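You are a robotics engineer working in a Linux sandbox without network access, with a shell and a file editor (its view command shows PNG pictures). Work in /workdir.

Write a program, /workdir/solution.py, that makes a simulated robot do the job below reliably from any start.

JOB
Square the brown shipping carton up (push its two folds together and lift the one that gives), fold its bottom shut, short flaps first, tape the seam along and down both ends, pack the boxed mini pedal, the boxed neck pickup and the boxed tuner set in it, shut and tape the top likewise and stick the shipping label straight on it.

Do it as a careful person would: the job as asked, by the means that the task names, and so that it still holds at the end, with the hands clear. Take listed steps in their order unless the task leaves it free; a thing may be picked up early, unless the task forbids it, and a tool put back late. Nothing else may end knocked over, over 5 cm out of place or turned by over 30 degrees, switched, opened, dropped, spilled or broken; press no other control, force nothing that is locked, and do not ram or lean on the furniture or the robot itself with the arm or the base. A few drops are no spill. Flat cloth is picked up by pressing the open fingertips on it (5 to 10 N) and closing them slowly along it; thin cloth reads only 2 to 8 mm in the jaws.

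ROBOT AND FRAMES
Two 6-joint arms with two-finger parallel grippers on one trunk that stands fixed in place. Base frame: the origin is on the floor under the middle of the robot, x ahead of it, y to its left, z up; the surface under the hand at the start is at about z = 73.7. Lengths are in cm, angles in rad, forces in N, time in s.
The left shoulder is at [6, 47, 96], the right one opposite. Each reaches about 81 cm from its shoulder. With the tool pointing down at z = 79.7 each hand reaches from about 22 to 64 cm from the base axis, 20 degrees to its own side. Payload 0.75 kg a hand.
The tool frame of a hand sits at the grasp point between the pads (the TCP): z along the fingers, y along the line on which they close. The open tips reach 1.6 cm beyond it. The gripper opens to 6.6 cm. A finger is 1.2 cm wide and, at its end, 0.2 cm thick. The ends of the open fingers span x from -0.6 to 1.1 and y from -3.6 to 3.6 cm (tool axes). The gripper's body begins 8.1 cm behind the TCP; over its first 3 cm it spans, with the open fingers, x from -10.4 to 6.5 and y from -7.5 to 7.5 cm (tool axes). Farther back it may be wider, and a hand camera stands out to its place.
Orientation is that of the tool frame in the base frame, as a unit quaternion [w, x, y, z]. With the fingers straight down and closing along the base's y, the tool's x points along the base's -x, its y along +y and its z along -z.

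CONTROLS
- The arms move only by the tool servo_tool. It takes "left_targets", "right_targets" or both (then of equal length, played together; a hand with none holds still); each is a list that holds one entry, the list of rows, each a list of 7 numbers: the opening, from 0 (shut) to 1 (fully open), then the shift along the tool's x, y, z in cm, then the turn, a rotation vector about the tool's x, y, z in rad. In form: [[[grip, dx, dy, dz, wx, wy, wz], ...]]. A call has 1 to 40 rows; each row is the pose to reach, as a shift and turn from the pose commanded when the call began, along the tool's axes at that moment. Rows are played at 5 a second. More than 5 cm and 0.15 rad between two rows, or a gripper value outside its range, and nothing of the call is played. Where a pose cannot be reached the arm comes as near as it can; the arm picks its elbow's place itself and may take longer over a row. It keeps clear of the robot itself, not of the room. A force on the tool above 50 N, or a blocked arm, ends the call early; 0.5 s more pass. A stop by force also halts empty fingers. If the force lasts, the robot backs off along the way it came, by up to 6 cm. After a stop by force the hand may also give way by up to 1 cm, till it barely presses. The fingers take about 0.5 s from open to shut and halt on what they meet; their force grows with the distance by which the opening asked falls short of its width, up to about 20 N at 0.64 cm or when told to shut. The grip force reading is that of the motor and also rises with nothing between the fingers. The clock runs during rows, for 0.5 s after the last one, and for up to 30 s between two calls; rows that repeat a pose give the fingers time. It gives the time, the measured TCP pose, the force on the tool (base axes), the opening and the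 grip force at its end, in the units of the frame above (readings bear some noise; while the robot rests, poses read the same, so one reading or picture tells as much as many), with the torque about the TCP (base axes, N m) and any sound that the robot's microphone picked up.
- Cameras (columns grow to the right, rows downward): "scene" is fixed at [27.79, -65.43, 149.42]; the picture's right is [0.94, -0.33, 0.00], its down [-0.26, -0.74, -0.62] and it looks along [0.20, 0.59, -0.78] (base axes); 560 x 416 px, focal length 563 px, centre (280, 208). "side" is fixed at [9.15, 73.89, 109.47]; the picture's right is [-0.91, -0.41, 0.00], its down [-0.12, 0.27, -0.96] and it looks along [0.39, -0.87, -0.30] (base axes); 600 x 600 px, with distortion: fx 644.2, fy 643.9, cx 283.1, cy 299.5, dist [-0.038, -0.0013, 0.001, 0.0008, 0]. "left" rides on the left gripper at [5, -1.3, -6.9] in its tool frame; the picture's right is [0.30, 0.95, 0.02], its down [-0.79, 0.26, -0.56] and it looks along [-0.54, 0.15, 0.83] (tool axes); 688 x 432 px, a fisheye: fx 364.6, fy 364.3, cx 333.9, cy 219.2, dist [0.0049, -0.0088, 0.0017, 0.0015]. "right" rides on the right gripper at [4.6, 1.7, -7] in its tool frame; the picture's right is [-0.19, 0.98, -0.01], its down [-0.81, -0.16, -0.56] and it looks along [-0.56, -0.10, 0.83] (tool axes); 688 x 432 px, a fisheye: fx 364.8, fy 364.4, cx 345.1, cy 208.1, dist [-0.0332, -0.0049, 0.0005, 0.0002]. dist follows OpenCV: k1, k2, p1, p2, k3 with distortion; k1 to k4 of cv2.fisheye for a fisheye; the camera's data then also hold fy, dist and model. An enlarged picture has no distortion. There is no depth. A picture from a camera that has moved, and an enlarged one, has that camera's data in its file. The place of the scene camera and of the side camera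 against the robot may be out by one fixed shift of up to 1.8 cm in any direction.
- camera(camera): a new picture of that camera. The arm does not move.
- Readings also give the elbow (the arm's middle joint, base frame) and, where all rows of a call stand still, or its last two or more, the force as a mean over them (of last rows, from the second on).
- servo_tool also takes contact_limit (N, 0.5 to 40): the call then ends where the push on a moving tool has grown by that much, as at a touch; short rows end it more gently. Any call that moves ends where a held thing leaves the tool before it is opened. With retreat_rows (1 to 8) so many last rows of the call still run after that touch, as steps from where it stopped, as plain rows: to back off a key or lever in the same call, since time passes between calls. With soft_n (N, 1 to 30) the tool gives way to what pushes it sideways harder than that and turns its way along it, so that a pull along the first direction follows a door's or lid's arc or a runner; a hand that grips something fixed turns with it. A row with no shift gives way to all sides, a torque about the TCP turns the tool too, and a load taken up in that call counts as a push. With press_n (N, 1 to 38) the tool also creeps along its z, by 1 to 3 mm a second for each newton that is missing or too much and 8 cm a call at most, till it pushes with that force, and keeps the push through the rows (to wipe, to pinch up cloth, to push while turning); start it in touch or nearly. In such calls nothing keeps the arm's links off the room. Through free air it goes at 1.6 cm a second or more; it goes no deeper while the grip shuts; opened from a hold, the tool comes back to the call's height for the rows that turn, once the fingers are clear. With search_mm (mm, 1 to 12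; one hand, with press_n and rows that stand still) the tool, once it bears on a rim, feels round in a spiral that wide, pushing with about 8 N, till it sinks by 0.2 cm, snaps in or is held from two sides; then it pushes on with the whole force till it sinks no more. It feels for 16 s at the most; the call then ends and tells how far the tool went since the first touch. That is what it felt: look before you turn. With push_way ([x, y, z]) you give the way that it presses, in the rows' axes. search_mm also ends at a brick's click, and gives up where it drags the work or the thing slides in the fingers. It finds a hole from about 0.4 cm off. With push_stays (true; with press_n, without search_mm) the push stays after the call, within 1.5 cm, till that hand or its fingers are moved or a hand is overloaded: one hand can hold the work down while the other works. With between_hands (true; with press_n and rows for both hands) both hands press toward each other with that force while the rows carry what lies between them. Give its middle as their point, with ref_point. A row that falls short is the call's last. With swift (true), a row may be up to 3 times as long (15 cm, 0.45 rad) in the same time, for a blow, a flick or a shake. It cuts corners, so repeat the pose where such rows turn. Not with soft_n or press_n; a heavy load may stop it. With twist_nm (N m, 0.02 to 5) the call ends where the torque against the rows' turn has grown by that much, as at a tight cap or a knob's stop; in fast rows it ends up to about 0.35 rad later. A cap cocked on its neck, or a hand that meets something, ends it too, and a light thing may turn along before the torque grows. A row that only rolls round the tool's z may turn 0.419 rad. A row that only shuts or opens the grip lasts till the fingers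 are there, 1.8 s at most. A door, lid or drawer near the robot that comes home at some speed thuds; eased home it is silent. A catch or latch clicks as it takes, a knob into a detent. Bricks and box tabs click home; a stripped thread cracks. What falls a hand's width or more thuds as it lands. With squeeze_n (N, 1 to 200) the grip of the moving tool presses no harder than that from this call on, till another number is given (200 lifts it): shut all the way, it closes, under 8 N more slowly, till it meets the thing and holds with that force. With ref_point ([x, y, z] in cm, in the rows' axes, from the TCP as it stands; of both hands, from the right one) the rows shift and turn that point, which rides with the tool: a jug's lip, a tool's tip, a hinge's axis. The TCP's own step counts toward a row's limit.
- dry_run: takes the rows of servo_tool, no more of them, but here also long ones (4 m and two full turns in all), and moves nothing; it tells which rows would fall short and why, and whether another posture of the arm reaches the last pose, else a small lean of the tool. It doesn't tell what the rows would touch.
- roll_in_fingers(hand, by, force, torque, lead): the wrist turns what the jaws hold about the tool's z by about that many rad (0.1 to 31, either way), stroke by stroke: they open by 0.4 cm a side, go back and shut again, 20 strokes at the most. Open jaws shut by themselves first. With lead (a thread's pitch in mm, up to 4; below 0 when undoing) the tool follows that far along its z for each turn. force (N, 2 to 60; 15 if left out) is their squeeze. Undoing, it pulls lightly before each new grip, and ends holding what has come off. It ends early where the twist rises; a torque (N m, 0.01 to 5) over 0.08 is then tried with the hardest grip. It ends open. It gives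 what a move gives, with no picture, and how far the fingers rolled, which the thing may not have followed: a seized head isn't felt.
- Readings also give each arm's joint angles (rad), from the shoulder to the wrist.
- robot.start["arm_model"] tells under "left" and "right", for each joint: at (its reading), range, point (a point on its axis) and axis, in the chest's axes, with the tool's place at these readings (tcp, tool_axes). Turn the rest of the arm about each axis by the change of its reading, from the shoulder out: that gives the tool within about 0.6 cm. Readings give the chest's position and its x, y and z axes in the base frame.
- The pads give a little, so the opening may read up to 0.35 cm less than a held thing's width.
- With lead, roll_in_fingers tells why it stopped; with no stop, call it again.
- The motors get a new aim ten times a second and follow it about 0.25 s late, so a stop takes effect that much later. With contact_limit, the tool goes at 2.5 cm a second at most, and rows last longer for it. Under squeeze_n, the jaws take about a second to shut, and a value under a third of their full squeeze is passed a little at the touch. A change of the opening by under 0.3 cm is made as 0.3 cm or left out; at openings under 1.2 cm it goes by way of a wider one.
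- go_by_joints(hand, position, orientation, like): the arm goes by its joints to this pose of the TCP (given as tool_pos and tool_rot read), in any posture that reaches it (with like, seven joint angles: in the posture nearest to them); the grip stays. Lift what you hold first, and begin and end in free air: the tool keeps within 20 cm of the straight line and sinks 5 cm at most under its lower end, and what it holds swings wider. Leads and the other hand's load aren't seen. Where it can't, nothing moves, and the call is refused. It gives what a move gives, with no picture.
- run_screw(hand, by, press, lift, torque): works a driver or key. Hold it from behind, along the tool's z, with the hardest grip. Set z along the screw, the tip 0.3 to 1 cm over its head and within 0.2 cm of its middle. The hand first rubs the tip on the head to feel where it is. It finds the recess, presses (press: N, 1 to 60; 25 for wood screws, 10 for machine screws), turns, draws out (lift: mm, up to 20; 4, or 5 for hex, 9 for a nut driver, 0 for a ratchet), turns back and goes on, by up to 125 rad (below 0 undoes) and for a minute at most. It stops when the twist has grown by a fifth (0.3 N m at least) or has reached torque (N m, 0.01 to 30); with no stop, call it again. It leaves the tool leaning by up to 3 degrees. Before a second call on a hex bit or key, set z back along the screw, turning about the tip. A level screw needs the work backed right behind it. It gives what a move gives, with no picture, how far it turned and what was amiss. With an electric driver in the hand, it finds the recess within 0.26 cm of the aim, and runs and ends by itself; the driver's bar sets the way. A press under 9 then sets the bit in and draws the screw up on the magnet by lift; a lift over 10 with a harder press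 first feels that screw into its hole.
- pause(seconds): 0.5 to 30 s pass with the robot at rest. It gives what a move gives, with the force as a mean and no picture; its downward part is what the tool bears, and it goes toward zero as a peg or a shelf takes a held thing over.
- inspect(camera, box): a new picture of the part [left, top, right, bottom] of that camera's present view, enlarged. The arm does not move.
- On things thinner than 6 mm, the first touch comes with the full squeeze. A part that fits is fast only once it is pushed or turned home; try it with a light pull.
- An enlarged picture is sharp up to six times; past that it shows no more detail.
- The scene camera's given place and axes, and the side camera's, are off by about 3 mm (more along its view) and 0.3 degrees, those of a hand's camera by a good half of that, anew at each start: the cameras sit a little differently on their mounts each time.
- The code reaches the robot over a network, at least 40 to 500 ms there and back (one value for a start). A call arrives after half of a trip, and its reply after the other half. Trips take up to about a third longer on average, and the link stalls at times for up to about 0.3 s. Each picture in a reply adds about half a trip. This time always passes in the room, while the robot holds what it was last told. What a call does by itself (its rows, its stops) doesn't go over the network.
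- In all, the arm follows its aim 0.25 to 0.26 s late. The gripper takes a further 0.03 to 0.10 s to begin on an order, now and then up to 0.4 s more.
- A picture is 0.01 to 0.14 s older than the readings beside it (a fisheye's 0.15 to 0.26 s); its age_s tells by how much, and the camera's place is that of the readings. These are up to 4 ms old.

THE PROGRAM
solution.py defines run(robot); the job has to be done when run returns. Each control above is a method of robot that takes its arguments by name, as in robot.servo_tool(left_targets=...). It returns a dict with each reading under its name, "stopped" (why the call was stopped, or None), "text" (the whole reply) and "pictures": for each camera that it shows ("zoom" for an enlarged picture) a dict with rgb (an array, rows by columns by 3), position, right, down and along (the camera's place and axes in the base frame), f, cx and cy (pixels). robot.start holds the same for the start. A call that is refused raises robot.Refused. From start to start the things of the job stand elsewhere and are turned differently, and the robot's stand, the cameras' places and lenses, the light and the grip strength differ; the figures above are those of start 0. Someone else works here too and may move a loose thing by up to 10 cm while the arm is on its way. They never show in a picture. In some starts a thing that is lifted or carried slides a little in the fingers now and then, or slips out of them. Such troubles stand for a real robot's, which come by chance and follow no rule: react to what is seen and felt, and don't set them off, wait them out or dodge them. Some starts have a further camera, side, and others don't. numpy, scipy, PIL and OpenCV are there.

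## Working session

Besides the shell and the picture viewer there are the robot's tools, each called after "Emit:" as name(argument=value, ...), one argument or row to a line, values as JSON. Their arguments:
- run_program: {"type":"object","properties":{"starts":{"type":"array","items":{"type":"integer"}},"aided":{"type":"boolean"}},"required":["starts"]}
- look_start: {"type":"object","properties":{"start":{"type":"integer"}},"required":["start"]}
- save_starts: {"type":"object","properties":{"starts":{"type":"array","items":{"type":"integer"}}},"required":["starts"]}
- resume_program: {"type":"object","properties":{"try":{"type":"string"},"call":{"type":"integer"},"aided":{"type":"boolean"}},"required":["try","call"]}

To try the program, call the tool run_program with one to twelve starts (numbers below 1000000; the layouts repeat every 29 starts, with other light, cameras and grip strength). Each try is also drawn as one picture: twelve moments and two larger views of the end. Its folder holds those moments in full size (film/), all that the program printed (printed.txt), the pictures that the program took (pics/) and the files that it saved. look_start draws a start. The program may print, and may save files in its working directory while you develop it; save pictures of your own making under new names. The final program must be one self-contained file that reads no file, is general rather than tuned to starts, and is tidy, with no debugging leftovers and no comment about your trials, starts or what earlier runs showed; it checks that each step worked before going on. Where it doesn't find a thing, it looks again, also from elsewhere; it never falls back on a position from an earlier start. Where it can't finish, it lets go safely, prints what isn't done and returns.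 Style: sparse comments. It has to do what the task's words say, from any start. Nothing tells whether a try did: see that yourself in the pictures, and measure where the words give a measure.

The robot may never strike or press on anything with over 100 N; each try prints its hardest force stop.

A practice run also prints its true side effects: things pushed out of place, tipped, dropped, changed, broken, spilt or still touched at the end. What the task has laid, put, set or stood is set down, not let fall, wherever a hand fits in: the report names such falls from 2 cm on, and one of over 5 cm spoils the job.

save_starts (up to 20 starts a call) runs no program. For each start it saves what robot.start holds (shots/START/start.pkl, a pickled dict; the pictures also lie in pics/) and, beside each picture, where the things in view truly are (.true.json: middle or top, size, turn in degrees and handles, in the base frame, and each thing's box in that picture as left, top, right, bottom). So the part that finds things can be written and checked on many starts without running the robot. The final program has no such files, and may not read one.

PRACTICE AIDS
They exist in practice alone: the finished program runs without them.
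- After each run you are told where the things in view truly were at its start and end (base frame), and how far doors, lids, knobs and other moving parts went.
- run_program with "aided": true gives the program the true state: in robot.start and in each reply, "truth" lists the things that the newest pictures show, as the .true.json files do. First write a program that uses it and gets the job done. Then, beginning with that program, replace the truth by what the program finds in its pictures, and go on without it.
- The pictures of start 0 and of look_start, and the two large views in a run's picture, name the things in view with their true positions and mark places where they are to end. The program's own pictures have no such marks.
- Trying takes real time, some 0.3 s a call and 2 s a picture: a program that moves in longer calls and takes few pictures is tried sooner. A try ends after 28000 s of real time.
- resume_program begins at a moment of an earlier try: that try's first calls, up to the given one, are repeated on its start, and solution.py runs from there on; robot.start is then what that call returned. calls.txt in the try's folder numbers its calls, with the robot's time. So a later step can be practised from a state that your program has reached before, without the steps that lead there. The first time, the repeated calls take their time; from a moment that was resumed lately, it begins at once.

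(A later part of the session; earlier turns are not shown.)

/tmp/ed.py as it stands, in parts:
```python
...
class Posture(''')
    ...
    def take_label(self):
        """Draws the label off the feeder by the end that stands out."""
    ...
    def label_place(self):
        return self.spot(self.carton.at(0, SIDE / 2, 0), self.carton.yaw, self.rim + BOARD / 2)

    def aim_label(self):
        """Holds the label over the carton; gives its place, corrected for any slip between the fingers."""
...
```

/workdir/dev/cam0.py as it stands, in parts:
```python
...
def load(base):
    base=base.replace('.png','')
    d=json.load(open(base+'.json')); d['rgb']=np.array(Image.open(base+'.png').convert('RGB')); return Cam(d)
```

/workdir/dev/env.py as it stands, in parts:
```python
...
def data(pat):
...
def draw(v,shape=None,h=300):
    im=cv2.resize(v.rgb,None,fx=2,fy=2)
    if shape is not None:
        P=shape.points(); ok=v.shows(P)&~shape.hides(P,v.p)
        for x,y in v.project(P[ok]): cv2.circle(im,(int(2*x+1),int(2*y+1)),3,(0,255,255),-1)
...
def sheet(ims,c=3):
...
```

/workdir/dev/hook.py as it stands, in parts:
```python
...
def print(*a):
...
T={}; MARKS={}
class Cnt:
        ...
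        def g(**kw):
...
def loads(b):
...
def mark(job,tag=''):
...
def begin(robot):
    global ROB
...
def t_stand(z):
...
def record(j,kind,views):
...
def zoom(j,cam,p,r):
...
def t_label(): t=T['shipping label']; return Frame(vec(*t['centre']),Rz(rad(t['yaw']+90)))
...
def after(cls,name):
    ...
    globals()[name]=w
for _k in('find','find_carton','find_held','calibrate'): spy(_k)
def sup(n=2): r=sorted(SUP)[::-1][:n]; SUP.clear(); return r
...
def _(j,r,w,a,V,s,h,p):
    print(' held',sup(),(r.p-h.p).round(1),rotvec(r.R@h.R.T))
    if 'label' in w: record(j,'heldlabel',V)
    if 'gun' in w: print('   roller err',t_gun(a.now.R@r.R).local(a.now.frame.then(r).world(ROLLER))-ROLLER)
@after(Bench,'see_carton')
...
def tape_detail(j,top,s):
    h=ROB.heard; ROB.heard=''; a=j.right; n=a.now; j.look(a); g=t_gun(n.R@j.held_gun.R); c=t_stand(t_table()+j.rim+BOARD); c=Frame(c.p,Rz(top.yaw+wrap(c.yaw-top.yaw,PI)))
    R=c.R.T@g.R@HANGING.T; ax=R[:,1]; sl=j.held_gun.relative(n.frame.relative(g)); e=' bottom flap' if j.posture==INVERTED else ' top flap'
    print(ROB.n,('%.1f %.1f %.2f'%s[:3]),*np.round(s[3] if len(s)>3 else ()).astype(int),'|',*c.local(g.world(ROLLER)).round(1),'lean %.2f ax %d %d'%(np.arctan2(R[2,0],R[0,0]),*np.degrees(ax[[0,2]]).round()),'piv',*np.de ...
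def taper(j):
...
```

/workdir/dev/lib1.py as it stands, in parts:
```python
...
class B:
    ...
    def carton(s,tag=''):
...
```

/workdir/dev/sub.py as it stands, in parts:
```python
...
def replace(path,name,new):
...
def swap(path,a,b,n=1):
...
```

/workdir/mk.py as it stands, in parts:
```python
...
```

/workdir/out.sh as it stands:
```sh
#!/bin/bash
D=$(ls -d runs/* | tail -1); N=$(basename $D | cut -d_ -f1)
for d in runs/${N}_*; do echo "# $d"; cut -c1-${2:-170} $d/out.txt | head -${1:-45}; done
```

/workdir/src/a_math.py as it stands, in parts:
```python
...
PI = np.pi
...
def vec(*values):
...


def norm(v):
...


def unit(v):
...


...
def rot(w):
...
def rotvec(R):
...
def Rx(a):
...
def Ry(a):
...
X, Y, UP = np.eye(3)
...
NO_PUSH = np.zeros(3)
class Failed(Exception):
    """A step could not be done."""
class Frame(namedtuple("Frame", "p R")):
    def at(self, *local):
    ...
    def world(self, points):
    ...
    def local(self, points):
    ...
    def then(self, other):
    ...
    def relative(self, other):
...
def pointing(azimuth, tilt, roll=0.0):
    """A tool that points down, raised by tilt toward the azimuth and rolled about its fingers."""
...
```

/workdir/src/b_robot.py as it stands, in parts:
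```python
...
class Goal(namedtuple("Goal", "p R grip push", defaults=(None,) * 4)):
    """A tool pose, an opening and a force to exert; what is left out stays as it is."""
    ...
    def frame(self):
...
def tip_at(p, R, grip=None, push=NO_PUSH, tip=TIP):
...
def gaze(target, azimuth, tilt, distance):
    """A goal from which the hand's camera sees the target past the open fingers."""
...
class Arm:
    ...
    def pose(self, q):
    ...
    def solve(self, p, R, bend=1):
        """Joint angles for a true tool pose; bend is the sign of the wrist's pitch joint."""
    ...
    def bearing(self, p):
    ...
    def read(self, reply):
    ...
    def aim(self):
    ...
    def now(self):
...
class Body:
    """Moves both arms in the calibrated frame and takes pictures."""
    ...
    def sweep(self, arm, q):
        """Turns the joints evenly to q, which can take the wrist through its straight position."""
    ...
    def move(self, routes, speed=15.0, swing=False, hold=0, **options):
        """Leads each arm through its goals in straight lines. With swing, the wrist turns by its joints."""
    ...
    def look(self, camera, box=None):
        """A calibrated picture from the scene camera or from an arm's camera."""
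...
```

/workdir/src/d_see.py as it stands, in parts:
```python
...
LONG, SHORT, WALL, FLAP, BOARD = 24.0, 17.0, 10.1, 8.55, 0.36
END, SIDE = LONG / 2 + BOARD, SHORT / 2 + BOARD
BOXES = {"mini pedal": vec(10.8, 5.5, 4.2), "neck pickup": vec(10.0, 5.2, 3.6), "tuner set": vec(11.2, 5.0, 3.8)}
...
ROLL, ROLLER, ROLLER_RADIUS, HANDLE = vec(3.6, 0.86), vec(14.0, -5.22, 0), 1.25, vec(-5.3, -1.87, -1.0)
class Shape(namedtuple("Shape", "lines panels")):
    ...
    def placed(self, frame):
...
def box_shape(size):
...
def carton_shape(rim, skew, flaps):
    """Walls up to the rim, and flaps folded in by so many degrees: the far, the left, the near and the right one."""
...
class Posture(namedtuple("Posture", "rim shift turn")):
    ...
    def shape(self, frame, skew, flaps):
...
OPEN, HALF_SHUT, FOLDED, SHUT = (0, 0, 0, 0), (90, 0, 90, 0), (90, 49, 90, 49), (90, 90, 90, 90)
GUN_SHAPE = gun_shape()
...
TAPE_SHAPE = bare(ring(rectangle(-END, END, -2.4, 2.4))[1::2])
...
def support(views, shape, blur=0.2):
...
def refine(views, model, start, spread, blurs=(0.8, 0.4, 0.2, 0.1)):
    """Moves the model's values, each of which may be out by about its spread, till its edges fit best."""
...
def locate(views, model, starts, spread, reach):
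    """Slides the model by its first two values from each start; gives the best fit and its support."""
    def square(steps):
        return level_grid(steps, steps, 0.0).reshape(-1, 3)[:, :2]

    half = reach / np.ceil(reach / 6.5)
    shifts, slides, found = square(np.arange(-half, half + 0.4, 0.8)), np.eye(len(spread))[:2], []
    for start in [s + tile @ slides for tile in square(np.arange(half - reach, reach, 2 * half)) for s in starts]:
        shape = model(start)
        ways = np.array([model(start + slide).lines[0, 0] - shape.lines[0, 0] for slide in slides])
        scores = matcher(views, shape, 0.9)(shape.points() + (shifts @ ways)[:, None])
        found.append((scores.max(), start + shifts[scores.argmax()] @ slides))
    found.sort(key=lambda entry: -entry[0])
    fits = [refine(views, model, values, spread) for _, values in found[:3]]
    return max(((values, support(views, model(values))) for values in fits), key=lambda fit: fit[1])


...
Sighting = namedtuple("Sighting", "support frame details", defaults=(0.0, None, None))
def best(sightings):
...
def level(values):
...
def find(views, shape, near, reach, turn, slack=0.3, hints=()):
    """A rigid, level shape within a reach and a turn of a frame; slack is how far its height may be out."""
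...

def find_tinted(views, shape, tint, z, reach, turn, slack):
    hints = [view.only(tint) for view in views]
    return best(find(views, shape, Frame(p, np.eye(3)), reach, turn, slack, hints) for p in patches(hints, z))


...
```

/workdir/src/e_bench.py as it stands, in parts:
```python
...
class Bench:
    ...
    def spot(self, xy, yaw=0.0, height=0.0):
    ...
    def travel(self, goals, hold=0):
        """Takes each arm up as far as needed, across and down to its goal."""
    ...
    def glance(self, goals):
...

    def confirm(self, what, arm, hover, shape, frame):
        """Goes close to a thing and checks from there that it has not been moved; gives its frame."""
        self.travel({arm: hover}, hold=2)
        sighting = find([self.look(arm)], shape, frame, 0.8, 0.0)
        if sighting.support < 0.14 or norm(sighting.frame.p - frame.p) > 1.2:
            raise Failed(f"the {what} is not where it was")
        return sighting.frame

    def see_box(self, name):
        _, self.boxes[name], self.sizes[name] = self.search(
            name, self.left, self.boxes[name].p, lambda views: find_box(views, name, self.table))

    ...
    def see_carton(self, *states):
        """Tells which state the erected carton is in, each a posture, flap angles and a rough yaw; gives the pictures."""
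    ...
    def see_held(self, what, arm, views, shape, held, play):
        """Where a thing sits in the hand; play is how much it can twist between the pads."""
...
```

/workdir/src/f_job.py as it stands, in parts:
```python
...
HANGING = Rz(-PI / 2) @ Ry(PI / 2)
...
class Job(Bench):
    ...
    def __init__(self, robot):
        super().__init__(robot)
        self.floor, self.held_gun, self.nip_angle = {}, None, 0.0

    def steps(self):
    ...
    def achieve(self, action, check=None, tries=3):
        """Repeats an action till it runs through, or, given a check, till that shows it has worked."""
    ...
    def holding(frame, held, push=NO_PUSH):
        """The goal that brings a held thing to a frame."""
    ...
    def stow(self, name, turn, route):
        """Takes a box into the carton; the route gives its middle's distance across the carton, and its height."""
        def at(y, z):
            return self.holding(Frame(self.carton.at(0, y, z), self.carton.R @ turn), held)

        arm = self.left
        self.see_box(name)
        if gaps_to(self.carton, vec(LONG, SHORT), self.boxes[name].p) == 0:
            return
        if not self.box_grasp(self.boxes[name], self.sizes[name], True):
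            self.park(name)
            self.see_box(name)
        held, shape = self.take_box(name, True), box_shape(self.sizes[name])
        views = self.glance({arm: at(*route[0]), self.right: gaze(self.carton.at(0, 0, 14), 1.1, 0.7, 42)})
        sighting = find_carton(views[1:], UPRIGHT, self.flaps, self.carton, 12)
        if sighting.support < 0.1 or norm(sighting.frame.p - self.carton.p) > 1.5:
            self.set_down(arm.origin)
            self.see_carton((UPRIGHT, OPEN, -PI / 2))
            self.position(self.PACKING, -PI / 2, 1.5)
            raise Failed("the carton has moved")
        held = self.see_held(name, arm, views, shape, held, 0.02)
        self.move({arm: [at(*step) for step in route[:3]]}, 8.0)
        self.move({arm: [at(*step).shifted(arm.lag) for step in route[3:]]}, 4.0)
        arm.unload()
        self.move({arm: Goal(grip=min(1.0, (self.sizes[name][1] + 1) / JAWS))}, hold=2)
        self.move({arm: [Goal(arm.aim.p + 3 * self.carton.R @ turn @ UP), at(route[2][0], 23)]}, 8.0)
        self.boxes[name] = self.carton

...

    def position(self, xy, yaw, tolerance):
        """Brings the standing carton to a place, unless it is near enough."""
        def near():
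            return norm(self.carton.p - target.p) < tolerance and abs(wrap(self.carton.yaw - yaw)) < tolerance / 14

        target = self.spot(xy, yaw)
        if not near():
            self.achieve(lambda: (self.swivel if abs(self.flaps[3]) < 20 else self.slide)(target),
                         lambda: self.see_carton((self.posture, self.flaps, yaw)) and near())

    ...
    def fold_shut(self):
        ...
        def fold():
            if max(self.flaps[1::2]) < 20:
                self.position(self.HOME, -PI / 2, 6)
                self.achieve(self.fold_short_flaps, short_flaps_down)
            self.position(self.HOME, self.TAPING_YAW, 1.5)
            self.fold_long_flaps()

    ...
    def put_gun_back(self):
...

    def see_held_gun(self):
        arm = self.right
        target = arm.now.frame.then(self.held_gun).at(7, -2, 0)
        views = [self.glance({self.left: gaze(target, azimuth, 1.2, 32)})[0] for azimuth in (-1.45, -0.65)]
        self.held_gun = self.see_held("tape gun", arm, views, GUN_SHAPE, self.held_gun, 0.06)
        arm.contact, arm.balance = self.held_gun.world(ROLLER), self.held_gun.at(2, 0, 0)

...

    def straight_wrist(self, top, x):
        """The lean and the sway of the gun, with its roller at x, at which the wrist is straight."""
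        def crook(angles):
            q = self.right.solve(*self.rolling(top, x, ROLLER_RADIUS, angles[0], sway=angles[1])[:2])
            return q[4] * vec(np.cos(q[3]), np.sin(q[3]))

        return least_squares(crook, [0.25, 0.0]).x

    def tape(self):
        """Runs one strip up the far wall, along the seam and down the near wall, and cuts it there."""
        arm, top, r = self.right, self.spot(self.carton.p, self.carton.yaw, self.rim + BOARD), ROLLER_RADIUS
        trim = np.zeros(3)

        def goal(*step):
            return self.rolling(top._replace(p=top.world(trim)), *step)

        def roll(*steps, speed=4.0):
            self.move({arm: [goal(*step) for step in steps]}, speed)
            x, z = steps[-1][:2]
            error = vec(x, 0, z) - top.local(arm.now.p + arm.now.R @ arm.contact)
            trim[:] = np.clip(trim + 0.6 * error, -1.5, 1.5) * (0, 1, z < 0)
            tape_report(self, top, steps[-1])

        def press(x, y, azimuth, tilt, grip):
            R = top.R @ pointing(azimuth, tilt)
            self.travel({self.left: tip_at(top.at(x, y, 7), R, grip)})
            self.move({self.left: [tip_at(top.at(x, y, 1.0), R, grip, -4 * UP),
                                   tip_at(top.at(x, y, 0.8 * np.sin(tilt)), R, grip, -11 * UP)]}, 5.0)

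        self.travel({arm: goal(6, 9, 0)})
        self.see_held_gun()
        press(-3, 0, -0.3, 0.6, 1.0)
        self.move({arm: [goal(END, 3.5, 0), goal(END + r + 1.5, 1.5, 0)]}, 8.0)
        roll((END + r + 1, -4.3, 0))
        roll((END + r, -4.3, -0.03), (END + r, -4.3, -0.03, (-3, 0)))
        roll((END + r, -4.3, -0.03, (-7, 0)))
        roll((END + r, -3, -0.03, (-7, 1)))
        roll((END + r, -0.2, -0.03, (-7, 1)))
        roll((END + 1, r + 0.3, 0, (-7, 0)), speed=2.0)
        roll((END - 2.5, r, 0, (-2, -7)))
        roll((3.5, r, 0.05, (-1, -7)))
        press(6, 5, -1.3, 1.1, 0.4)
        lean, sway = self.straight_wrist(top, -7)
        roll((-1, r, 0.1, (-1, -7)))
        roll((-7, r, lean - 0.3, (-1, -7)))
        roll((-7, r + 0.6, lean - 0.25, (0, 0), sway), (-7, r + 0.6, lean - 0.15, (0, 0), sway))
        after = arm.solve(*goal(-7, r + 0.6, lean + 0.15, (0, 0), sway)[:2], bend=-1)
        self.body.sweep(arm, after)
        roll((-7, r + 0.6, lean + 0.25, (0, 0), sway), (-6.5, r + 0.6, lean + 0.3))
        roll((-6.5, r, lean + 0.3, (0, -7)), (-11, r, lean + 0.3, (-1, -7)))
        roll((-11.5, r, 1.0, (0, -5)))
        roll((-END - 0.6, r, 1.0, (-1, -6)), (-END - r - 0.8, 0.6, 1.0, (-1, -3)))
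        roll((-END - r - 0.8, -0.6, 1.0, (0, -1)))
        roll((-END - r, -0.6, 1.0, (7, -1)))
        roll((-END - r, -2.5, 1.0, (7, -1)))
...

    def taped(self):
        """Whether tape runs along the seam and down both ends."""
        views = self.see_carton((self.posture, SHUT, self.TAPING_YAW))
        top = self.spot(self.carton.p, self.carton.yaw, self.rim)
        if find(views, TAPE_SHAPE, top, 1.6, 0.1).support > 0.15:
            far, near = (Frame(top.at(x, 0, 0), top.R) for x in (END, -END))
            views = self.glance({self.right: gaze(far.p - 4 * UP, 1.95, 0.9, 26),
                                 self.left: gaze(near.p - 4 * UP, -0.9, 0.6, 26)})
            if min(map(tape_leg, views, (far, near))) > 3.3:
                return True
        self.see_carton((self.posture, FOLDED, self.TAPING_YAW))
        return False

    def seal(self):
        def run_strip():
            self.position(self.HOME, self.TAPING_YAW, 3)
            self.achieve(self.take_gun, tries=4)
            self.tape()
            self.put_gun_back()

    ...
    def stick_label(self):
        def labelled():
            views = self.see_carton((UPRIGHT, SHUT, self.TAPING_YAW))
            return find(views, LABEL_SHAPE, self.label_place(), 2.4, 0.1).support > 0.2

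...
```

```bash
cd /workdir && ls runs/088_start5/film runs/088_start5/*.pkl | tr '\n' ' '; grep -E 'see gun|held' runs/088_start5/out.txt runs/088_start2/out.txt | cut -c1-120 | head; cat > /tmp/a.py <<'E'
exec(open('dev/env.py').read())
ims=[]
for n,d in list(data('088*5/*shut'))[:1]:
    ims+=[draw(v,None,240) for v in d['views']]; print(d['prior']['gun'].p,d['prior']['gun'].yaw)
for n,d in list(data('088*1/*fail'))[:1]+list(data('088*3/*fail'))[:1]:
    ims+=[draw(v,box_shape(BOXES['mini pedal']).placed(d['prior']['boxes']['mini pedal']) if '088s1' in n else None,240) for v in d['views'][-2:]]
sheet(ims,4)
E
python3 /tmp/a.py; grep -E ' see [0-9]+ mini' runs/088_start1/out.txt | head -3;  grep -E ' see [0-9]+ |confirm' runs/088_start0/out.txt | head -3
```

```text
runs/088_start5/cl.pkl runs/088_start5/d_027_survey.pkl runs/088_start5/d_244_fail.pkl runs/088_start5/d_251_shut.pkl runs/088_start5/d_257_ends.pkl runs/088_start5/d_291_fail.pkl runs/088_start5/d_314_fail.pkl runs/088_start5/d_337_fail.pkl runs/088_start5/d_360_fail.pkl runs/088_start5/d_361_fail.pkl  runs/088_start5/film: 00_0s.png 01_29s.png 02_76s.png 03_104s.png 04_135s.png 05_176s.png 06_232s.png 07_292s.png 08_362s.png 09_448s.png 10_561s.png 11_683s.png runs/088_start5/out.txt: held [0.56] [-0.2 -0.1  0.4] [ 0.   -0.08 -0.01]
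runs/088_start5/out.txt: held [0.46] [-0.3 -0.1  0.4] [ 0.   -0.12 -0.01]
runs/088_start5/out.txt: see gun 175 [0.44, 0.44] [0.  0.1 0.1] 0.5
runs/088_start5/out.txt: held [0.37] [-0.1 -0.2 -0.1] [ 0.01  0.   -0.03]
runs/088_start5/out.txt:  STOP 242 9 (right hand): the held thing left the tool; the commanded pose is no
runs/088_start2/out.txt: see gun 131 [0.41, 0.28] [-0.3 -0.1 -0.1] 0.2
runs/088_start2/out.txt: held [0.37] [-0.1 -0.2 -0.9] [-0.04 -0.22 -0.  ]
runs/088_start2/out.txt: see gun 216 [0.41, 0.4] [-0.3 -0.1 -0.1] 0.5
runs/088_start2/out.txt: held [0.36] [ 0.1 -0.2  0.4] [-0.08  0.04  0.02]
runs/088_start2/out.txt:  STOP 290 11 (right hand): the held thing left the tool; the commanded pose is n
[ 51.65 -45.6   76.46] 0.6151702335050026
 see 318 mini pedal [0.51, 0.18] [37. 25. 75.] 1.1 [ 0.1  0.4 -0.4] 0.4
 see 324 mini pedal [0.49, 0.15] [36. 25. 76.] 1.1 [ 0.1  0.4 -0.3] 0.4
 see 329 mini pedal [0.48, 0.19] [36. 25. 76.] 1.1 [ 0.   0.5 -0.2] 0.6
 see 29 tuner set [0.43, 0.3] [46. 23. 75.] -1.3 [ 0.3 -0.2 -0.4] 0.2
 confirm [0.43] [ 0.1 -0.   0.1] 0.3
 see 40 tuner set [0.38, 0.25] [46. 23. 75.] -1.3 [ 0.2 -0.2 -0.5] -0.1
```

View /workdir/m.png

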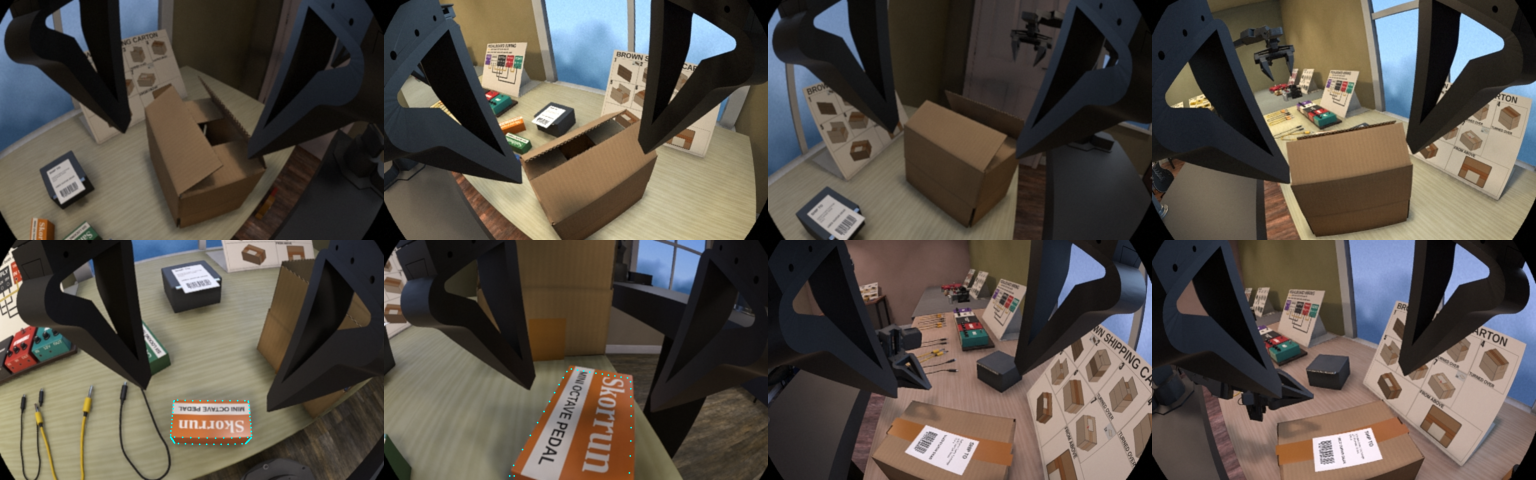

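```bash
cd /workdir && cat > dev/e.py <<'E'
def run(robot):
    j=begin(robot); f=Body.play; on=[0]
    def play(s,*a,**k):
        r=f(s,*a,**k)
        if on[0]: j.look('scene'); c=t_stand(j.table); print(ROB.n,j.carton.local(c.p)[:2].round(1),T['brown shipping carton']['tilt'],[round(T[q+' bottom flap']['now']) for q in('back','front')],*[(j.carton.local(a.tip)[1:].round(1).tolist(),round(norm(a.push),1)) for a in s.arms])
        return r
    Body.play=play; g=j.fold_long_flaps
    def fl(): mark(j); on[0]=1; g(); on[0]=0
    j.fold_long_flaps=fl; j.fold_shut()
E
python3 mk.py 088s5 109
```

```text
(no output)
```

Emit:
resume_program(
  try="088_start5",
  call=109,
  aided=true,
)

```text
start 5: the program crashed; ended at 286 s after 33 calls; force stops 0; side effects: none; picture: runs/092_start5/film.png
truly, at the start (base frame, cm): brown shipping carton middle [44.2, -4.5, 73.7], turned -84.0 degrees; boxed mini pedal middle [27.8, 12.7, 75.6], turned 100.0 degrees; brown shipping carton inside top [39.8, -5.0, 82.3], turned -84.0 degrees; boxed neck pickup middle [36.8, 19.0, 75.3], turned -87.0 degrees; boxed tuner set middle [44.1, 14.5, 75.4], turned -96.0 degrees; shipping label middle [58.5, 21.7, 81.0], turned -84.0 degrees; brown shipping carton front bottom flap middle [34.9, -5.5, 73.7], turned to 0.0 degrees (shut 90.0, open 0.0); brown shipping carton left bottom flap middle [34.9, -2.0, 74.3], turned to 0.0 degrees (shut 90.0, open 0.0); brown shipping carton back bottom flap middle [36.7, -22.4, 74.6], turned to 0.0 degrees (shut 90.0, open 0.0); brown shipping carton left wall middle [43.8, -1.0, 74.3], turned to 2.0 degrees (shut 90.0, open 0.0); brown shipping carton back wall middle [46.1, -21.4, 74.6], turned to 178.0 degrees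 (shut 90.0, open 0.0); brown shipping carton right bottom flap middle [37.5, -25.9, 74.0], turned to -0.0 degrees (shut 90.0, open 0.0); brown shipping carton right wall middle [46.4, -24.9, 74.0], turned to 2.0 degrees (shut 90.0, open 0.0); power lead middle [34.4, 37.5, 74.1]; brown shipping carton left top flap middle [52.8, 0.0, 74.3], turned to 0.0 degrees (shut 90.0, open 0.0); brown shipping carton front top flap middle [53.5, -3.5, 73.7], turned to 0.0 degrees (shut 90.0, open 0.0)
truly, at the end (base frame, cm): brown shipping carton middle [37.3, -13.7, 87.1], turned -24.0 degrees; boxed mini pedal middle [48.8, 36.4, 75.6], turned 153.0 degrees; brown shipping carton inside top [40.9, -5.8, 91.6], turned -24.0 degrees; boxed neck pickup middle [36.7, 19.0, 75.3], turned -87.0 degrees; boxed tuner set middle [43.9, 26.4, 75.4], turned 103.0 degrees; shipping label middle [58.5, 21.7, 81.0], turned -84.0 degrees; brown shipping carton front bottom flap middle [37.3, -13.7, 96.5], turned to -0.6 degrees (shut 90.0, open 0.0); brown shipping carton back bottom flap middle [45.1, 1.9, 96.5], turned to 0.0 degrees (shut 90.0, open 0.0); brown shipping carton left bottom flap middle [34.0, -2.8, 91.8], turned to 89.4 degrees (shut 90.0, open 0.0); brown shipping carton back wall middle [45.1, 1.9, 87.1], turned to 92.3 degrees (shut 90.0, open 0.0); brown shipping carton left wall middle [30.1, -0.9, 87.1], turned to 87.7 degrees (shut 90.0, open 0.0); brown shipping carton right bottom flap middle [48.4, -9.0, 91.9], turned to 88.4 degrees (shut 90.0, open 0.0); brown shipping carton right wall middle [52.3, -10.9, 87.1], turned to 87.7 degrees (shut 90.0, open 0.0); power lead middle [34.4, 37.5, 74.1]; brown shipping carton front top flap middle [37.4, -13.6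, 77.7], turned to 1.2 degrees (shut 90.0, open 0.0); red tape gun middle [51.6, -45.8, 76.4], turned 35.0 degrees
truly, parts that move: brown shipping carton front bottom flap turns from 90 (shut) to 0 (open) degrees: 0 at the start, -0.6 to 0.1 on the way, -0.6 at the end; brown shipping carton left bottom flap turns from 90 (shut) to 0 (open) degrees: 0 at the start, 0 to 150.1 on the way, 89.4 at the end; brown shipping carton back bottom flap turns from 90 (shut) to 0 (open) degrees: 0 at the start, 0 to 0 on the way, 0 at the end; brown shipping carton left wall turns from 90 (shut) to 0 (open) degrees: 2 at the start, 2 to 135 on the way, 87.7 at the end; brown shipping carton back wall turns from 90 (shut) to 0 (open) degrees: 178 at the start, 45 to 178 on the way, 92.3 at the end; brown shipping carton right bottom flap turns from 90 (shut) to 0 (open) degrees: -0 at the start, -0 to 148.4 on the way, 88.4 at the end; brown shipping carton right wall turns from 90 (shut) to 0 (open) degrees: 2 at the start, 2 to 135 on the way, 87.7 at the end; brown shipping carton left top flap turns from 90 (shut) to 0 (open) degrees: 0 at the start, 0 to 0 on the way, -0 at the end
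Traceback (most recent call last):
  File "solution.py", line 1897, in run
    j.fold_long_flaps=fl; j.fold_shut()
                          ~~~~~~~~~~~^^
  File "solution.py", line 1490, in fold_shut
    self.achieve(fold, long_flaps_down)
    ~~~~~~~~~~~~^^^^^^^^^^^^^^^^^^^^^^^
  File "solution.py", line 1047, in achieve
    action()
    ~~~~~~^^
  File "solution.py", line 1488, in fold
    self.fold_long_flaps()
    ~~~~~~~~~~~~~~~~~~~~^^
  File "solution.py", line 1896, in fl
    def fl(): mark(j); on[0]=1; g(); on[0]=0
              ~~~~^^^
  File "solution.py", line 1758, in mark
    MARKS[ROB.n]=dumps((job,T)); pickle.dump(MARKS,open('cl.pkl','wb')); print('== mark',tag,ROB.n,'t',ROB.last.get('clock'))
                 ~~~~~^^^^^^^^^
  File "solution.py", line 1754, in dumps
    import io; f=io.BytesIO(); _P(f).dump(o); return zlib.compress(f.getvalue(),1)
                               ~~~~~~~~~~^^^
AttributeError: Can't get local object 'run.<locals>.fl'
```

```bash
cd /workdir && ./out.sh; tail -12 runs/088_start3/out.txt | cut -c1-130; cat > dev/e.py <<'E'
def run(robot):
    j=begin(robot); f=Body.play; on=[0]
    def play(s,*a,**k):
        r=f(s,*a,**k)
        if j.left.grip==0: j.look(j.left); print(ROB.n,j.left.now.p.round(),j.left.now.frame.local(t_label().p).round(1),T['shipping label']['tilt'],j.left.gap); zoom(j,'scene',j.left.tip,10)
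        return r
    Body.play=play; j.take_label(); print(j.nip_angle); j.aim_label()
E
python3 mk.py 088s3 635
```

```text
# runs/092_start5
 crease True [(3.5), (3.5)]
 see inv 130 [0.2] [41.  -6.2] -1.55 [84. -2. 88.  2.] 0.5 ([90, 0, 88, 0], '[-0.1  0.   0. ] -1.0')
 see inv 142 [0.26] [41.4 -5.7] -0.43 [88.  2. 85.  1.] 1.8 ([89, 0, 88, -1], '[0.2 0.2 0. ] -0.5')
 see label 637 [0.47] [-0.1  0.1  0. ] -0.0
 confirm [0.36] [ 0.   0.1 -0. ] 0.3
 held [0.46] [-0.1 -0.2 -0.2] [-0.04  0.04  0.01]
 see up 662 [0.34, 0.26] [41.9 -6.7] -0.49 [90. 90. 90. 90.] -2.2 ([90, 90, 90, 90], '[0.1 0.1 0. ] -0.1')
 see label 664 [0.41, 0.18] [18.6 30.5 -3.1] 61.3
 confirm [0.34] [-0.   0.2  0. ] -0.3
Setback: the label was not seen in the hand
   at 674 [0.12] l lag=[ 0.2  0.1 -0. ] F=[-5.  7.  2.] r lag=[-0.  -0.  -0.1] F=[8. 6. 4.] [0.0, 6.6]
 see up 682 [0.35] [41.8 -6.7] -0.49 [90. 90. 90. 90.] -2.4 ([90, 90, 90, 90], '[0.  0.1 0. ] -0.1')
== mark sticking the label on 682 t 1462.7
 labelled [0.2]
label [ 0.14 -1.74 10.46] -4.9
```

Emit:
resume_program(
  try="088_start3",
  call=635,
  aided=true,
)

```text
start 3: the program ran to its end; ended at 1376 s after 27 calls; force stops 0; side effects: ship label is still touched; picture: runs/093_start3/film.png
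truly, at the start (base frame, cm): brown shipping carton middle [32.7, -7.9, 74.5], turned -90.0 degrees; boxed mini pedal middle [46.7, 23.7, 76.4], turned 76.0 degrees; brown shipping carton inside top [28.2, -7.9, 83.2], turned -90.0 degrees; boxed neck pickup middle [30.2, 18.5, 76.1], turned -103.0 degrees; boxed tuner set middle [38.3, 25.1, 76.2], turned -98.0 degrees; shipping label middle [59.7, 22.0, 81.8], turned -62.0 degrees; power plug middle [46.8, 33.1, 74.9], turned -111.0 degrees; power lead middle [36.9, 36.9, 74.6]; label feeder middle [62.0, 23.2, 78.1], turned -62.0 degrees; power plug middle [47.1, 40.7, 74.9], turned -71.0 degrees; brown shipping carton left bottom flap middle [23.7, -4.4, 75.2], turned to 0.0 degrees (shut 90.0, open 0.0); brown shipping carton left wall middle [32.7, -4.4, 75.2], turned to 2.0 degrees (shut 90.0, open 0.0); patch plug middle [43.7, 48.7, 75.0], turned -68.0 degrees; brown shipping carton front bottom flap middle [23.3, -7.9, 74.5], turned to 0.0 degrees (shut 90.0, open 0.0); patch lead middle [33.4, 46.7, 74.7]; brown shipping carton left top flap middle [41.7, -4.4, 75.2], turned to 0.0 degrees (shut 90.0, open 0.0)
truly, at the end (base frame, cm): brown shipping carton middle [38.0, -14.6, 79.5], turned 152.0 degrees; boxed mini pedal middle [43.4, -4.3, 76.8], turned 62.0 degrees; brown shipping carton inside top [42.1, -7.0, 75.1], turned 152.0 degrees; boxed neck pickup middle [39.0, -11.6, 76.8], turned 156.0 degrees; boxed tuner set middle [42.7, -5.0, 80.8], turned 61.0 degrees; shipping label middle [44.3, -3.0, 91.5], turned -120.0 degrees; brown shipping carton back top flap middle [43.6, -2.8, 84.6], turned to 90.3 degrees (shut 90.0, open 0.0); brown shipping carton right top flap middle [35.0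, -3.0, 84.2], turned to 90.0 degrees (shut 90.0, open 0.0); brown shipping carton front top flap middle [40.0, -10.8, 84.6], turned to 90.2 degrees (shut 90.0, open 0.0); brown shipping carton back wall middle [45.7, 1.0, 79.5], turned to 92.3 degrees (shut 90.0, open 0.0); brown shipping carton left top flap middle [48.7, -10.7, 84.2], turned to 90.0 degrees (shut 90.0, open 0.0); brown shipping carton right wall middle [31.1, -1.1, 79.5], turned to 87.7 degrees (shut 90.0, open 0.0); brown shipping carton back bottom flap middle [43.6, -2.8, 74.5], turned to 90.0 degrees (shut 90.0, open 0.0); brown shipping carton front bottom flap middle [40.0, -10.8, 74.5], turned to 90.0 degrees (shut 90.0, open 0.0); brown shipping carton left wall middle [52.6, -12.6, 79.5], turned to 87.7 degrees (shut 90.0, open 0.0); brown shipping carton left bottom flap middle [48.7, -10.7, 74.9], turned to 89.7 degrees (shut 90.0, open 0.0)
truly, parts that move: brown shipping carton left bottom flap turns from 90 (shut) to 0 (open) degrees: 0 at the start, 0 to 149.6 on the way, 89.7 at the end; brown shipping carton left wall turns from 90 (shut) to 0 (open) degrees: 2 at the start, 2 to 135 on the way, 87.7 at the end; brown shipping carton front bottom flap turns from 90 (shut) to 0 (open) degrees: 0 at the start, -0.7 to 90.3 on the way, 90 at the end; brown shipping carton left top flap turns from 90 (shut) to 0 (open) degrees: 0 at the start, 0 to 150.2 on the way, 90 at the end; brown shipping carton back wall turns from 90 (shut) to 0 (open) degrees: 178 at the start, 45 to 178 on the way, 92.3 at the end; brown shipping carton back bottom flap turns from 90 (shut) to 0 (open) degrees: 0 at the start, 0 to 90.3 on the way, 90 at the end; brown shipping carton right wall turns from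 90 (shut) to 0 (open) degrees: 2 at the start, 2 to 135 on the way, 87.7 at the end; brown shipping carton right bottom flap turns from 90 (shut) to 0 (open) degrees: -0 at the start, -0 to 148.8 on the way, 89.7 at the end
```

```bash
cd /workdir && ./out.sh; cp $(ls -d runs/* | tail -1)/z.png m.png
```

```text
# runs/093_start3
 see label 637 [0.5] [-0.   0.1 -0.1] 0.2
 confirm [0.38] [-0.   0.2  0.1] -0.2
642 [55. 20. 82.] [-0.7 -1.   5.4] 0 0.24
646 [49. 18. 95.] [-0.7  1.3  5.4] 32 0.0
-0.20000000000000018
650 [40. -0. 94.] [-0.6  1.3  5.6] 33 0.0
654 [40. -0. 94.] [-0.7  1.3  5.5] 33 0.0
659 [40. -0. 94.] [-0.8  1.3  5.6] 33 0.0
 held [0.47] [-0.2  0.  -0.2] [-0.04  0.03  0.01]
```

View /workdir/m.png

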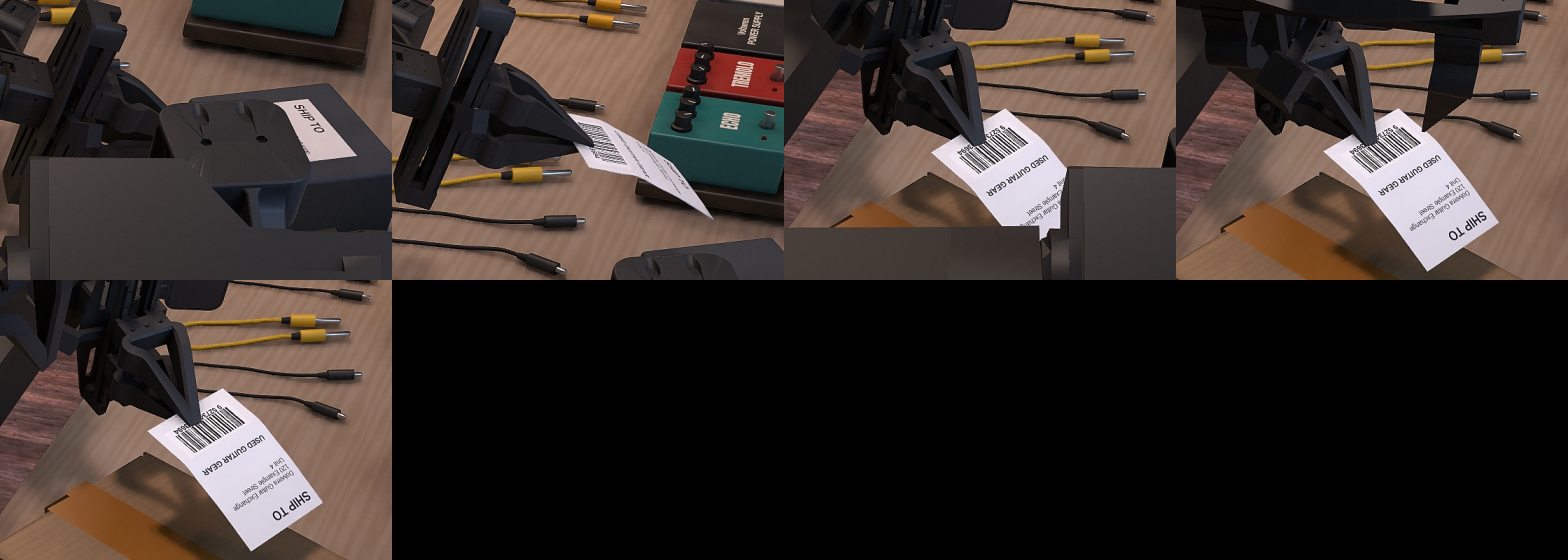

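```bash
cd /workdir && python3 - <<'E'
exec(open('dev/sub.py').read())
swap(D,"for _, values in found[:3]]","for _, values in found[:3] + [(0, starts[len(starts) // 2])]]")
replace(N,'confirm','''
    def confirm(self, what, arm, hover, shape, frame):
        """Goes close to a thing and checks from there that it has not been moved; gives its frame."""
        self.travel({arm: hover}, hold=2)
        views = [self.look(arm)]
        frame = level(refine(views, lambda values: shape.placed(level(values)), np.r_[frame.p, frame.yaw],
                             (0.7, 0.7, 0.3, 0.08), (0.4, 0.2, 0.1)))
        if support(views, shape.placed(frame)) < 0.12:
            raise Failed(f"the {what} is not where it was")
        return frame
''')
swap(J,"self.label_place(), 2.4, 0.1).support > 0.2","self.label_place(), 6, 0.1).support > 0.25")
E
ls runs/091_start4/pics | grep png | tr '\n' ' '; cat > /tmp/a.py <<'E'
exec(open('dev/env.py').read())
j,_=loads(pickle.load(open('runs/091_start4/cl.pkl','rb'))[221])
n,d=next(data('090*/*ends')); v0=[v for v in d['views'] if v.arm.name=='right'][0]; tool=Frame(*v0.arm.pose(v0.reading+v0.arm.offset)); ims=[]
for k,f in enumerate(sorted(glob.glob('runs/091_start4/pics/*right.png'))[1:]):
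    v=copy(v0); v.maps={}; v.gap=2.16; v.rgb=cv2.imread(f)[...,::-1].copy(); t=time.time()
    sh=lambda x: Frame(vec(x[0],0,x[1]),rot(x[2:])).then(j.held_gun)
    x,s=locate([v],lambda x:GUN_SHAPE.placed(tool.then(sh(x))),[vec(0,0,0,b,c) for b in(-.1,0,.1) for c in np.arange(-.3,.31,.06)],(.3,.3,.06,.06,.1),.01)
    r=j.held_gun.relative(sh(x)); print(f[-13:-10],round(s,2),np.degrees(rotvec(r.R)).round(),x[:2].round(1),round(time.time()-t,1))
    if k in(0,4,6,12): ims.append(draw(v,GUN_SHAPE.placed(tool.then(sh(x))),240))
sheet(ims,4)
E
python3 /tmp/a.py
```

```text
222_left.png 224_left.png 225_left.png 226_zoom.png 230_right.png 233_right.png 235_right.png 237_right.png 239_right.png 241_right.png 243_right.png 244_scene.png 245_zoom.png 247_right.png 249_right.png 254_right.png 258_right.png 260_right.png 262_right.png 263_scene.png 264_zoom.png 266_right.png 268_right.png 270_right.png 272_right.png 273_scene.png 274_zoom.png 276_right.png 278_right.png 233 0.33 [  8.   1. -11.] [-0. -0.] 0.3
235 0.58 [1. 3. 3.] [-0.2 -0. ] 0.3
237 0.61 [2. 3. 4.] [-0.1 -0.1] 0.3
239 0.57 [1. 2. 7.] [-0.1 -0.2] 0.3
241 0.49 [3. 2. 1.] [-0.2 -0.1] 0.3
243 0.48 [ 6.  0. -9.] [ 0. -0.] 0.3
247 0.49 [-2.  4.  3.] [-0.3 -0.1] 0.3
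249 0.46 [-3.  5.  3.] [-0.1  0. ] 0.3
254 0.52 [ 1.  3. -3.] [0.1 0. ] 0.2
258 0.25 [ 0. -0. -1.] [ 0. -0.] 0.2
260 0.41 [  9.   1. -13.] [-0. -0.] 0.3
262 0.5 [ 5. -7. -6.] [ 0.2 -0.5] 0.3
266 0.43 [ 3. -6. -5.] [-0.  -0.3] 0.3
268 0.44 [ 3. -6. -5.] [ 0.  -0.2] 0.3
270 0.41 [ 4. -7. -5.] [-0.2 -0.2] 0.3
272 0.48 [ 5. -8. -5.] [-0.1 -0.4] 0.3
276 0.43 [ 3. -7. -5.] [ 0.1 -0.4] 0.3
278 0.33 [ 2. -7. -4.] [-0.3 -0.2] 0.3
```

View /workdir/m.png

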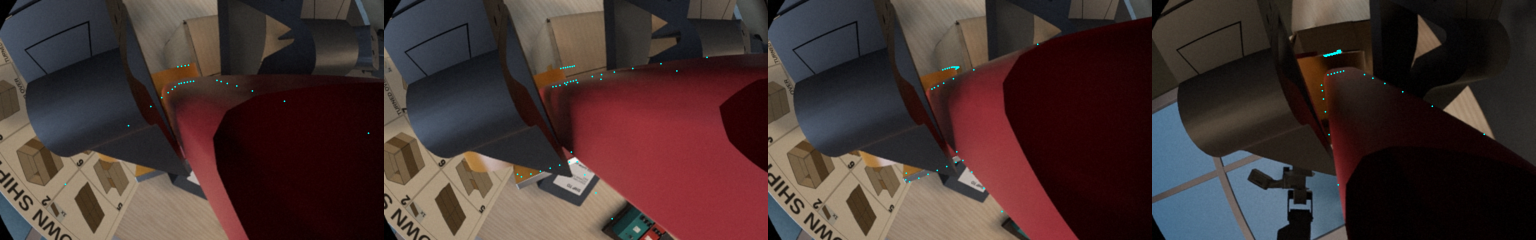

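```bash
cd /workdir && cat > /tmp/ed.py <<'E'
exec(open('dev/sub.py').read())
swap(D,'''def find_tinted(''','''def track(views, shape, frame, blurs=(0.4, 0.2, 0.1)):
    """A rigid, level shape that is still about where it was."""
    frame = level(refine(views, lambda values: shape.placed(level(values)), np.r_[frame.p, frame.yaw],
                         (0.7, 0.7, 0.3, 0.06), blurs))
    return Sighting(support(views, shape.placed(frame)), frame)


def find_tinted(''')
replace(N,'confirm','''
    def confirm(self, what, arm, hover, shape, frame):
        """Goes close to a thing and checks from there that it has not been moved; gives its frame."""
        self.travel({arm: hover}, hold=2)
        sighting = track([self.look(arm)], shape, frame)
        if sighting.support < 0.12:
            raise Failed(f"the {what} is not where it was")
        return sighting.frame

    def track_shut_carton(self, views):
        shape = carton_shape(self.rim, self.skew, SHUT)
        sighting = best(track(views, shape, self.carton, (0.8, 0.4, 0.2, 0.1)[first:]) for first in (0, 1))
        if sighting.support > 0.1:
            self.carton = self.spot(sighting.frame.p, sighting.frame.yaw)
''')
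replace(J,'see_held_gun','''
    def gun_views(self):
        target = self.right.now.frame.then(self.held_gun).at(9, -3, 0)
        return [self.glance({self.left: gaze(target, self.left.bearing(target) + turn, tilt, 33)})[0]
                for turn, tilt in ((-0.65, 1.2), (0.1, 0.9))]

    def see_held_gun(self, views):
        arm = self.right
        self.held_gun = self.see_held("tape gun", arm, views, GUN_SHAPE, self.held_gun, 0.08)
        arm.contact, arm.balance = self.held_gun.world(ROLLER), self.held_gun.at(2, 0, 0)

    @property
    def top(self):
        return self.spot(self.carton.p, self.carton.yaw, self.rim + BOARD)
''')
replace(J,'rolling','''
    def rolling(self, x, z, lean, force=(0, 0), sway=0.0):
        """The goal that has the gun's roller at x and z in the plane of the seam."""
        top = self.top
        R = top.R @ Rx(-sway) @ Ry(-lean) @ HANGING
        return self.holding(Frame(top.world(self.trim + (x, 0, z)) - R @ ROLLER, R), self.held_gun,
                            top.R @ vec(force[0], 0, force[1]))

    def roll(self, *steps, speed=4.0):
        """Leads the roller through the steps; trims away what the arm gives, and tells how far it is off the seam."""
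        arm, (x, z, *_) = self.right, steps[-1]
        if not self.move({arm: [self.rolling(*step) for step in steps]}, speed):
            raise Failed("the tape gun was held up")
        error = vec(x, 0, z) - self.top.local(arm.now.frame.world(arm.contact))
        self.trim = np.clip(self.trim + 0.6 * error, -1.5, 1.5) * (0, 1, z < 0)
        return abs(error[1])

    def land(self, x, z, lean, force):
        """Sets the roller on the carton, again if it is off the seam."""
        off = -0.7 * unit(vec(*force))
        self.trim = np.zeros(3)
        for _ in range(3):
            if self.roll((x + off[0], z + off[1], lean), (x, z, lean), (x, z, lean, force)) < 0.45:
                return

    def hold_carton(self, x, y, azimuth, tilt, grip):
        R = self.top.R @ pointing(azimuth, tilt)
        self.travel({self.left: tip_at(self.top.at(x, y, 7), R, grip)})
        self.move({self.left: [tip_at(self.top.at(x, y, z), R, grip, -force * UP)
                               for z, force in ((1.0, 4), (0.8 * np.sin(tilt), 12))]}, 5.0)

    def release_carton(self):
        self.move({self.left: [Goal(self.left.aim.p + self.top.R @ way, push=NO_PUSH) for way in ((0, 0, 3), (0, 8, 7))]}, 10.0)

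    def take_bearings(self):
        """The gun has play between the fingers; the left hand looks where it now is, and takes hold again."""
        self.release_carton()
        views = self.gun_views()
        self.see_held_gun(views)
        self.track_shut_carton(views)
        self.hold_carton(2, 4.5, -1.0, 0.55, 0.6)
''')
replace(J,'straight_wrist','''
    def flip_wrist(self, x):
        """Leans the gun on through the pose in which the wrist is straight, with the roller just above the seam."""
        def crook(angles):
            q = arm.solve(*self.rolling(x, z, angles[0], sway=angles[1]).frame)
            return q[4] * vec(np.cos(q[3]), np.sin(q[3]))

        arm, z = self.right, ROLLER_RADIUS + 0.7
        lean, sway = least_squares(crook, [0.25, 0.0]).x
        self.roll((x, z, lean - 0.3), (x, z, lean - 0.25, (0, 0), sway), (x, z, lean - 0.15, (0, 0), sway))
        self.body.sweep(arm, arm.solve(*self.rolling(x, z, lean + 0.15, sway=sway).frame, bend=-1))
        self.roll((x, z, lean + 0.25, (0, 0), sway), (x, z, 0.6))
''')
replace(J,'tape','''
    def tape(self):
        """Runs one strip up the far wall, along the seam and down the near wall, and cuts it there."""
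        r, wall, down = ROLLER_RADIUS, END + ROLLER_RADIUS, (-1, -8)
        self.trim = np.zeros(3)
        self.travel({self.right: self.rolling(6, 9, 0)})
        self.see_held_gun(self.gun_views())
        self.hold_carton(-3, 0, -0.3, 0.6, 1.0)
        self.track_shut_carton([self.look(self.left)])
        self.roll((END, 3.5, 0), (wall + 1.5, 1.5, 0), (wall + 1, -4.1, -0.1), speed=8.0)
        self.land(wall, -4.1, -0.1, (-9.5, 0))
        for z in (-2.5, -0.6):
            self.roll((wall, z, -0.1, (-9.5, 1)))
        self.roll((wall, -0.6, -0.1), (wall, r + 1, 0), (END - 1.5, r + 1, 0))
        self.see_held_gun([self.look(self.left)])
        self.land(END - 1.1, r, 0, (0, -8))
        for x in (8, 3.5):
            self.roll((x, r, 0, down))
        self.hold_carton(6, 5, -1.3, 1.1, 0.4)
        for x in (-1, -7):
            self.roll((x, r, 0, down))
        self.flip_wrist(-7)
        self.take_bearings()
        self.land(-6, r, 0.6, (0, -8))
        self.roll((0.9 - END, r, 0.6, down))
        self.roll((0.9 - END, r + 1, 0.6), (-END, r + 1, 1.1), (-wall - 0.7, r, 1.1), (-wall - 0.7, -0.6, 1.1))
        self.roll((-wall, -0.6, 1.1, (6, 0)), (-wall + 0.5, -0.6, 1.1))
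        self.take_bearings()
        self.land(-wall, -0.4, 1.1, (9, 0))
        for z in (-2, -3.8):
            self.roll((-wall, z, 1.1, (9, -1)))
        self.body.heard = ""
        for lean in (0.9, 0.8, 0.7, 0.6):
            if "snap" not in self.body.heard:
                self.roll((-wall, -3.8, lean, (8, 0)))
        self.roll((-wall - 1, -3.5, 0.8), (-wall - 2, 4, 0.8))
        self.release_carton()
        self.move({self.left: Goal(self.left.aim.p + vec(0, 10, 4)), self.right: self.rolling(-12, 8, 0.7)})
''')
replace(J,'taped','''
    def taped(self):
        """Whether tape runs along the seam and down both ends."""
        views = self.see_carton((self.posture, SHUT, self.TAPING_YAW))
        self.flaps = FOLDED
        if find(views, TAPE_SHAPE, self.top, 1.6, 0.1).support < 0.15:
            return False
        far, near = (Frame(self.carton.at(x, 0, self.rim), self.carton.R) for x in (END, -END))
        views = self.glance({self.right: gaze(far.p - 4 * UP, 1.95, 0.9, 26),
                             self.left: gaze(near.p - 4 * UP, -0.9, 0.6, 26)})
        return min(map(tape_leg, views, (far, near))) > 3.3
''')
swap(J,"def position(self, xy, yaw, tolerance):","def position(self, way, xy, yaw, tolerance=1.5):")
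swap(J,"""            self.achieve(lambda: (self.swivel if abs(self.flaps[3]) < 20 else self.slide)(target),
                         lambda: self""","""            self.achieve(lambda: way(target), lambda: self""")
swap(J,"self.position(self.PACKING, -PI / 2, 1.5)","self.position(self.swivel, self.PACKING, -PI / 2)",0)
swap(J,"self.position(self.HOME, -PI / 2, 6)","self.position(self.swivel, self.HOME, -PI / 2, 6)")
swap(J,"self.position(self.HOME, self.TAPING_YAW, 1.5)","self.position(self.swivel if self.flaps[3] < 20 else self.slide, self.HOME, self.TAPING_YAW)")
swap(J,"self.position(self.HOME, self.TAPING_YAW, 3)","self.position(self.slide, self.HOME, self.TAPING_YAW)")
swap(J,"self.floor, self.held_gun, self.nip_angle = {}, None, 0.0","self.floor, self.held_gun, self.trim, self.nip_angle = {}, None, np.zeros(3), 0.0")
swap(H,"for _k in('find',","for _k in('track','find',")
open(H,'a').write('''
@after(Job,'roll')
def _(j,r,*s): tape_report(j,j.top,s[-1])
@after(Bench,'track_shut_carton')
def _(j,r,V): print(' track',sup(1),T and j.carton.local(t_stand(j.table).p)[:2].round(1))
''')
swap(H,"    if 'gun' in w: print","    if 'gun' in w: record(j,'heldgun',V); print")
swap(H,",a.gap,'r'*h.count",",'r'*h.count")
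E
python3 /tmp/ed.py; cat > dev/e.py <<'E'
tape_report=tape_detail
def run(robot):
    j=begin(robot); j.tape(); mark(j); j.put_gun_back(); j.taped()
E
python3 mk.py 90 183
```

```text
(no output)
```

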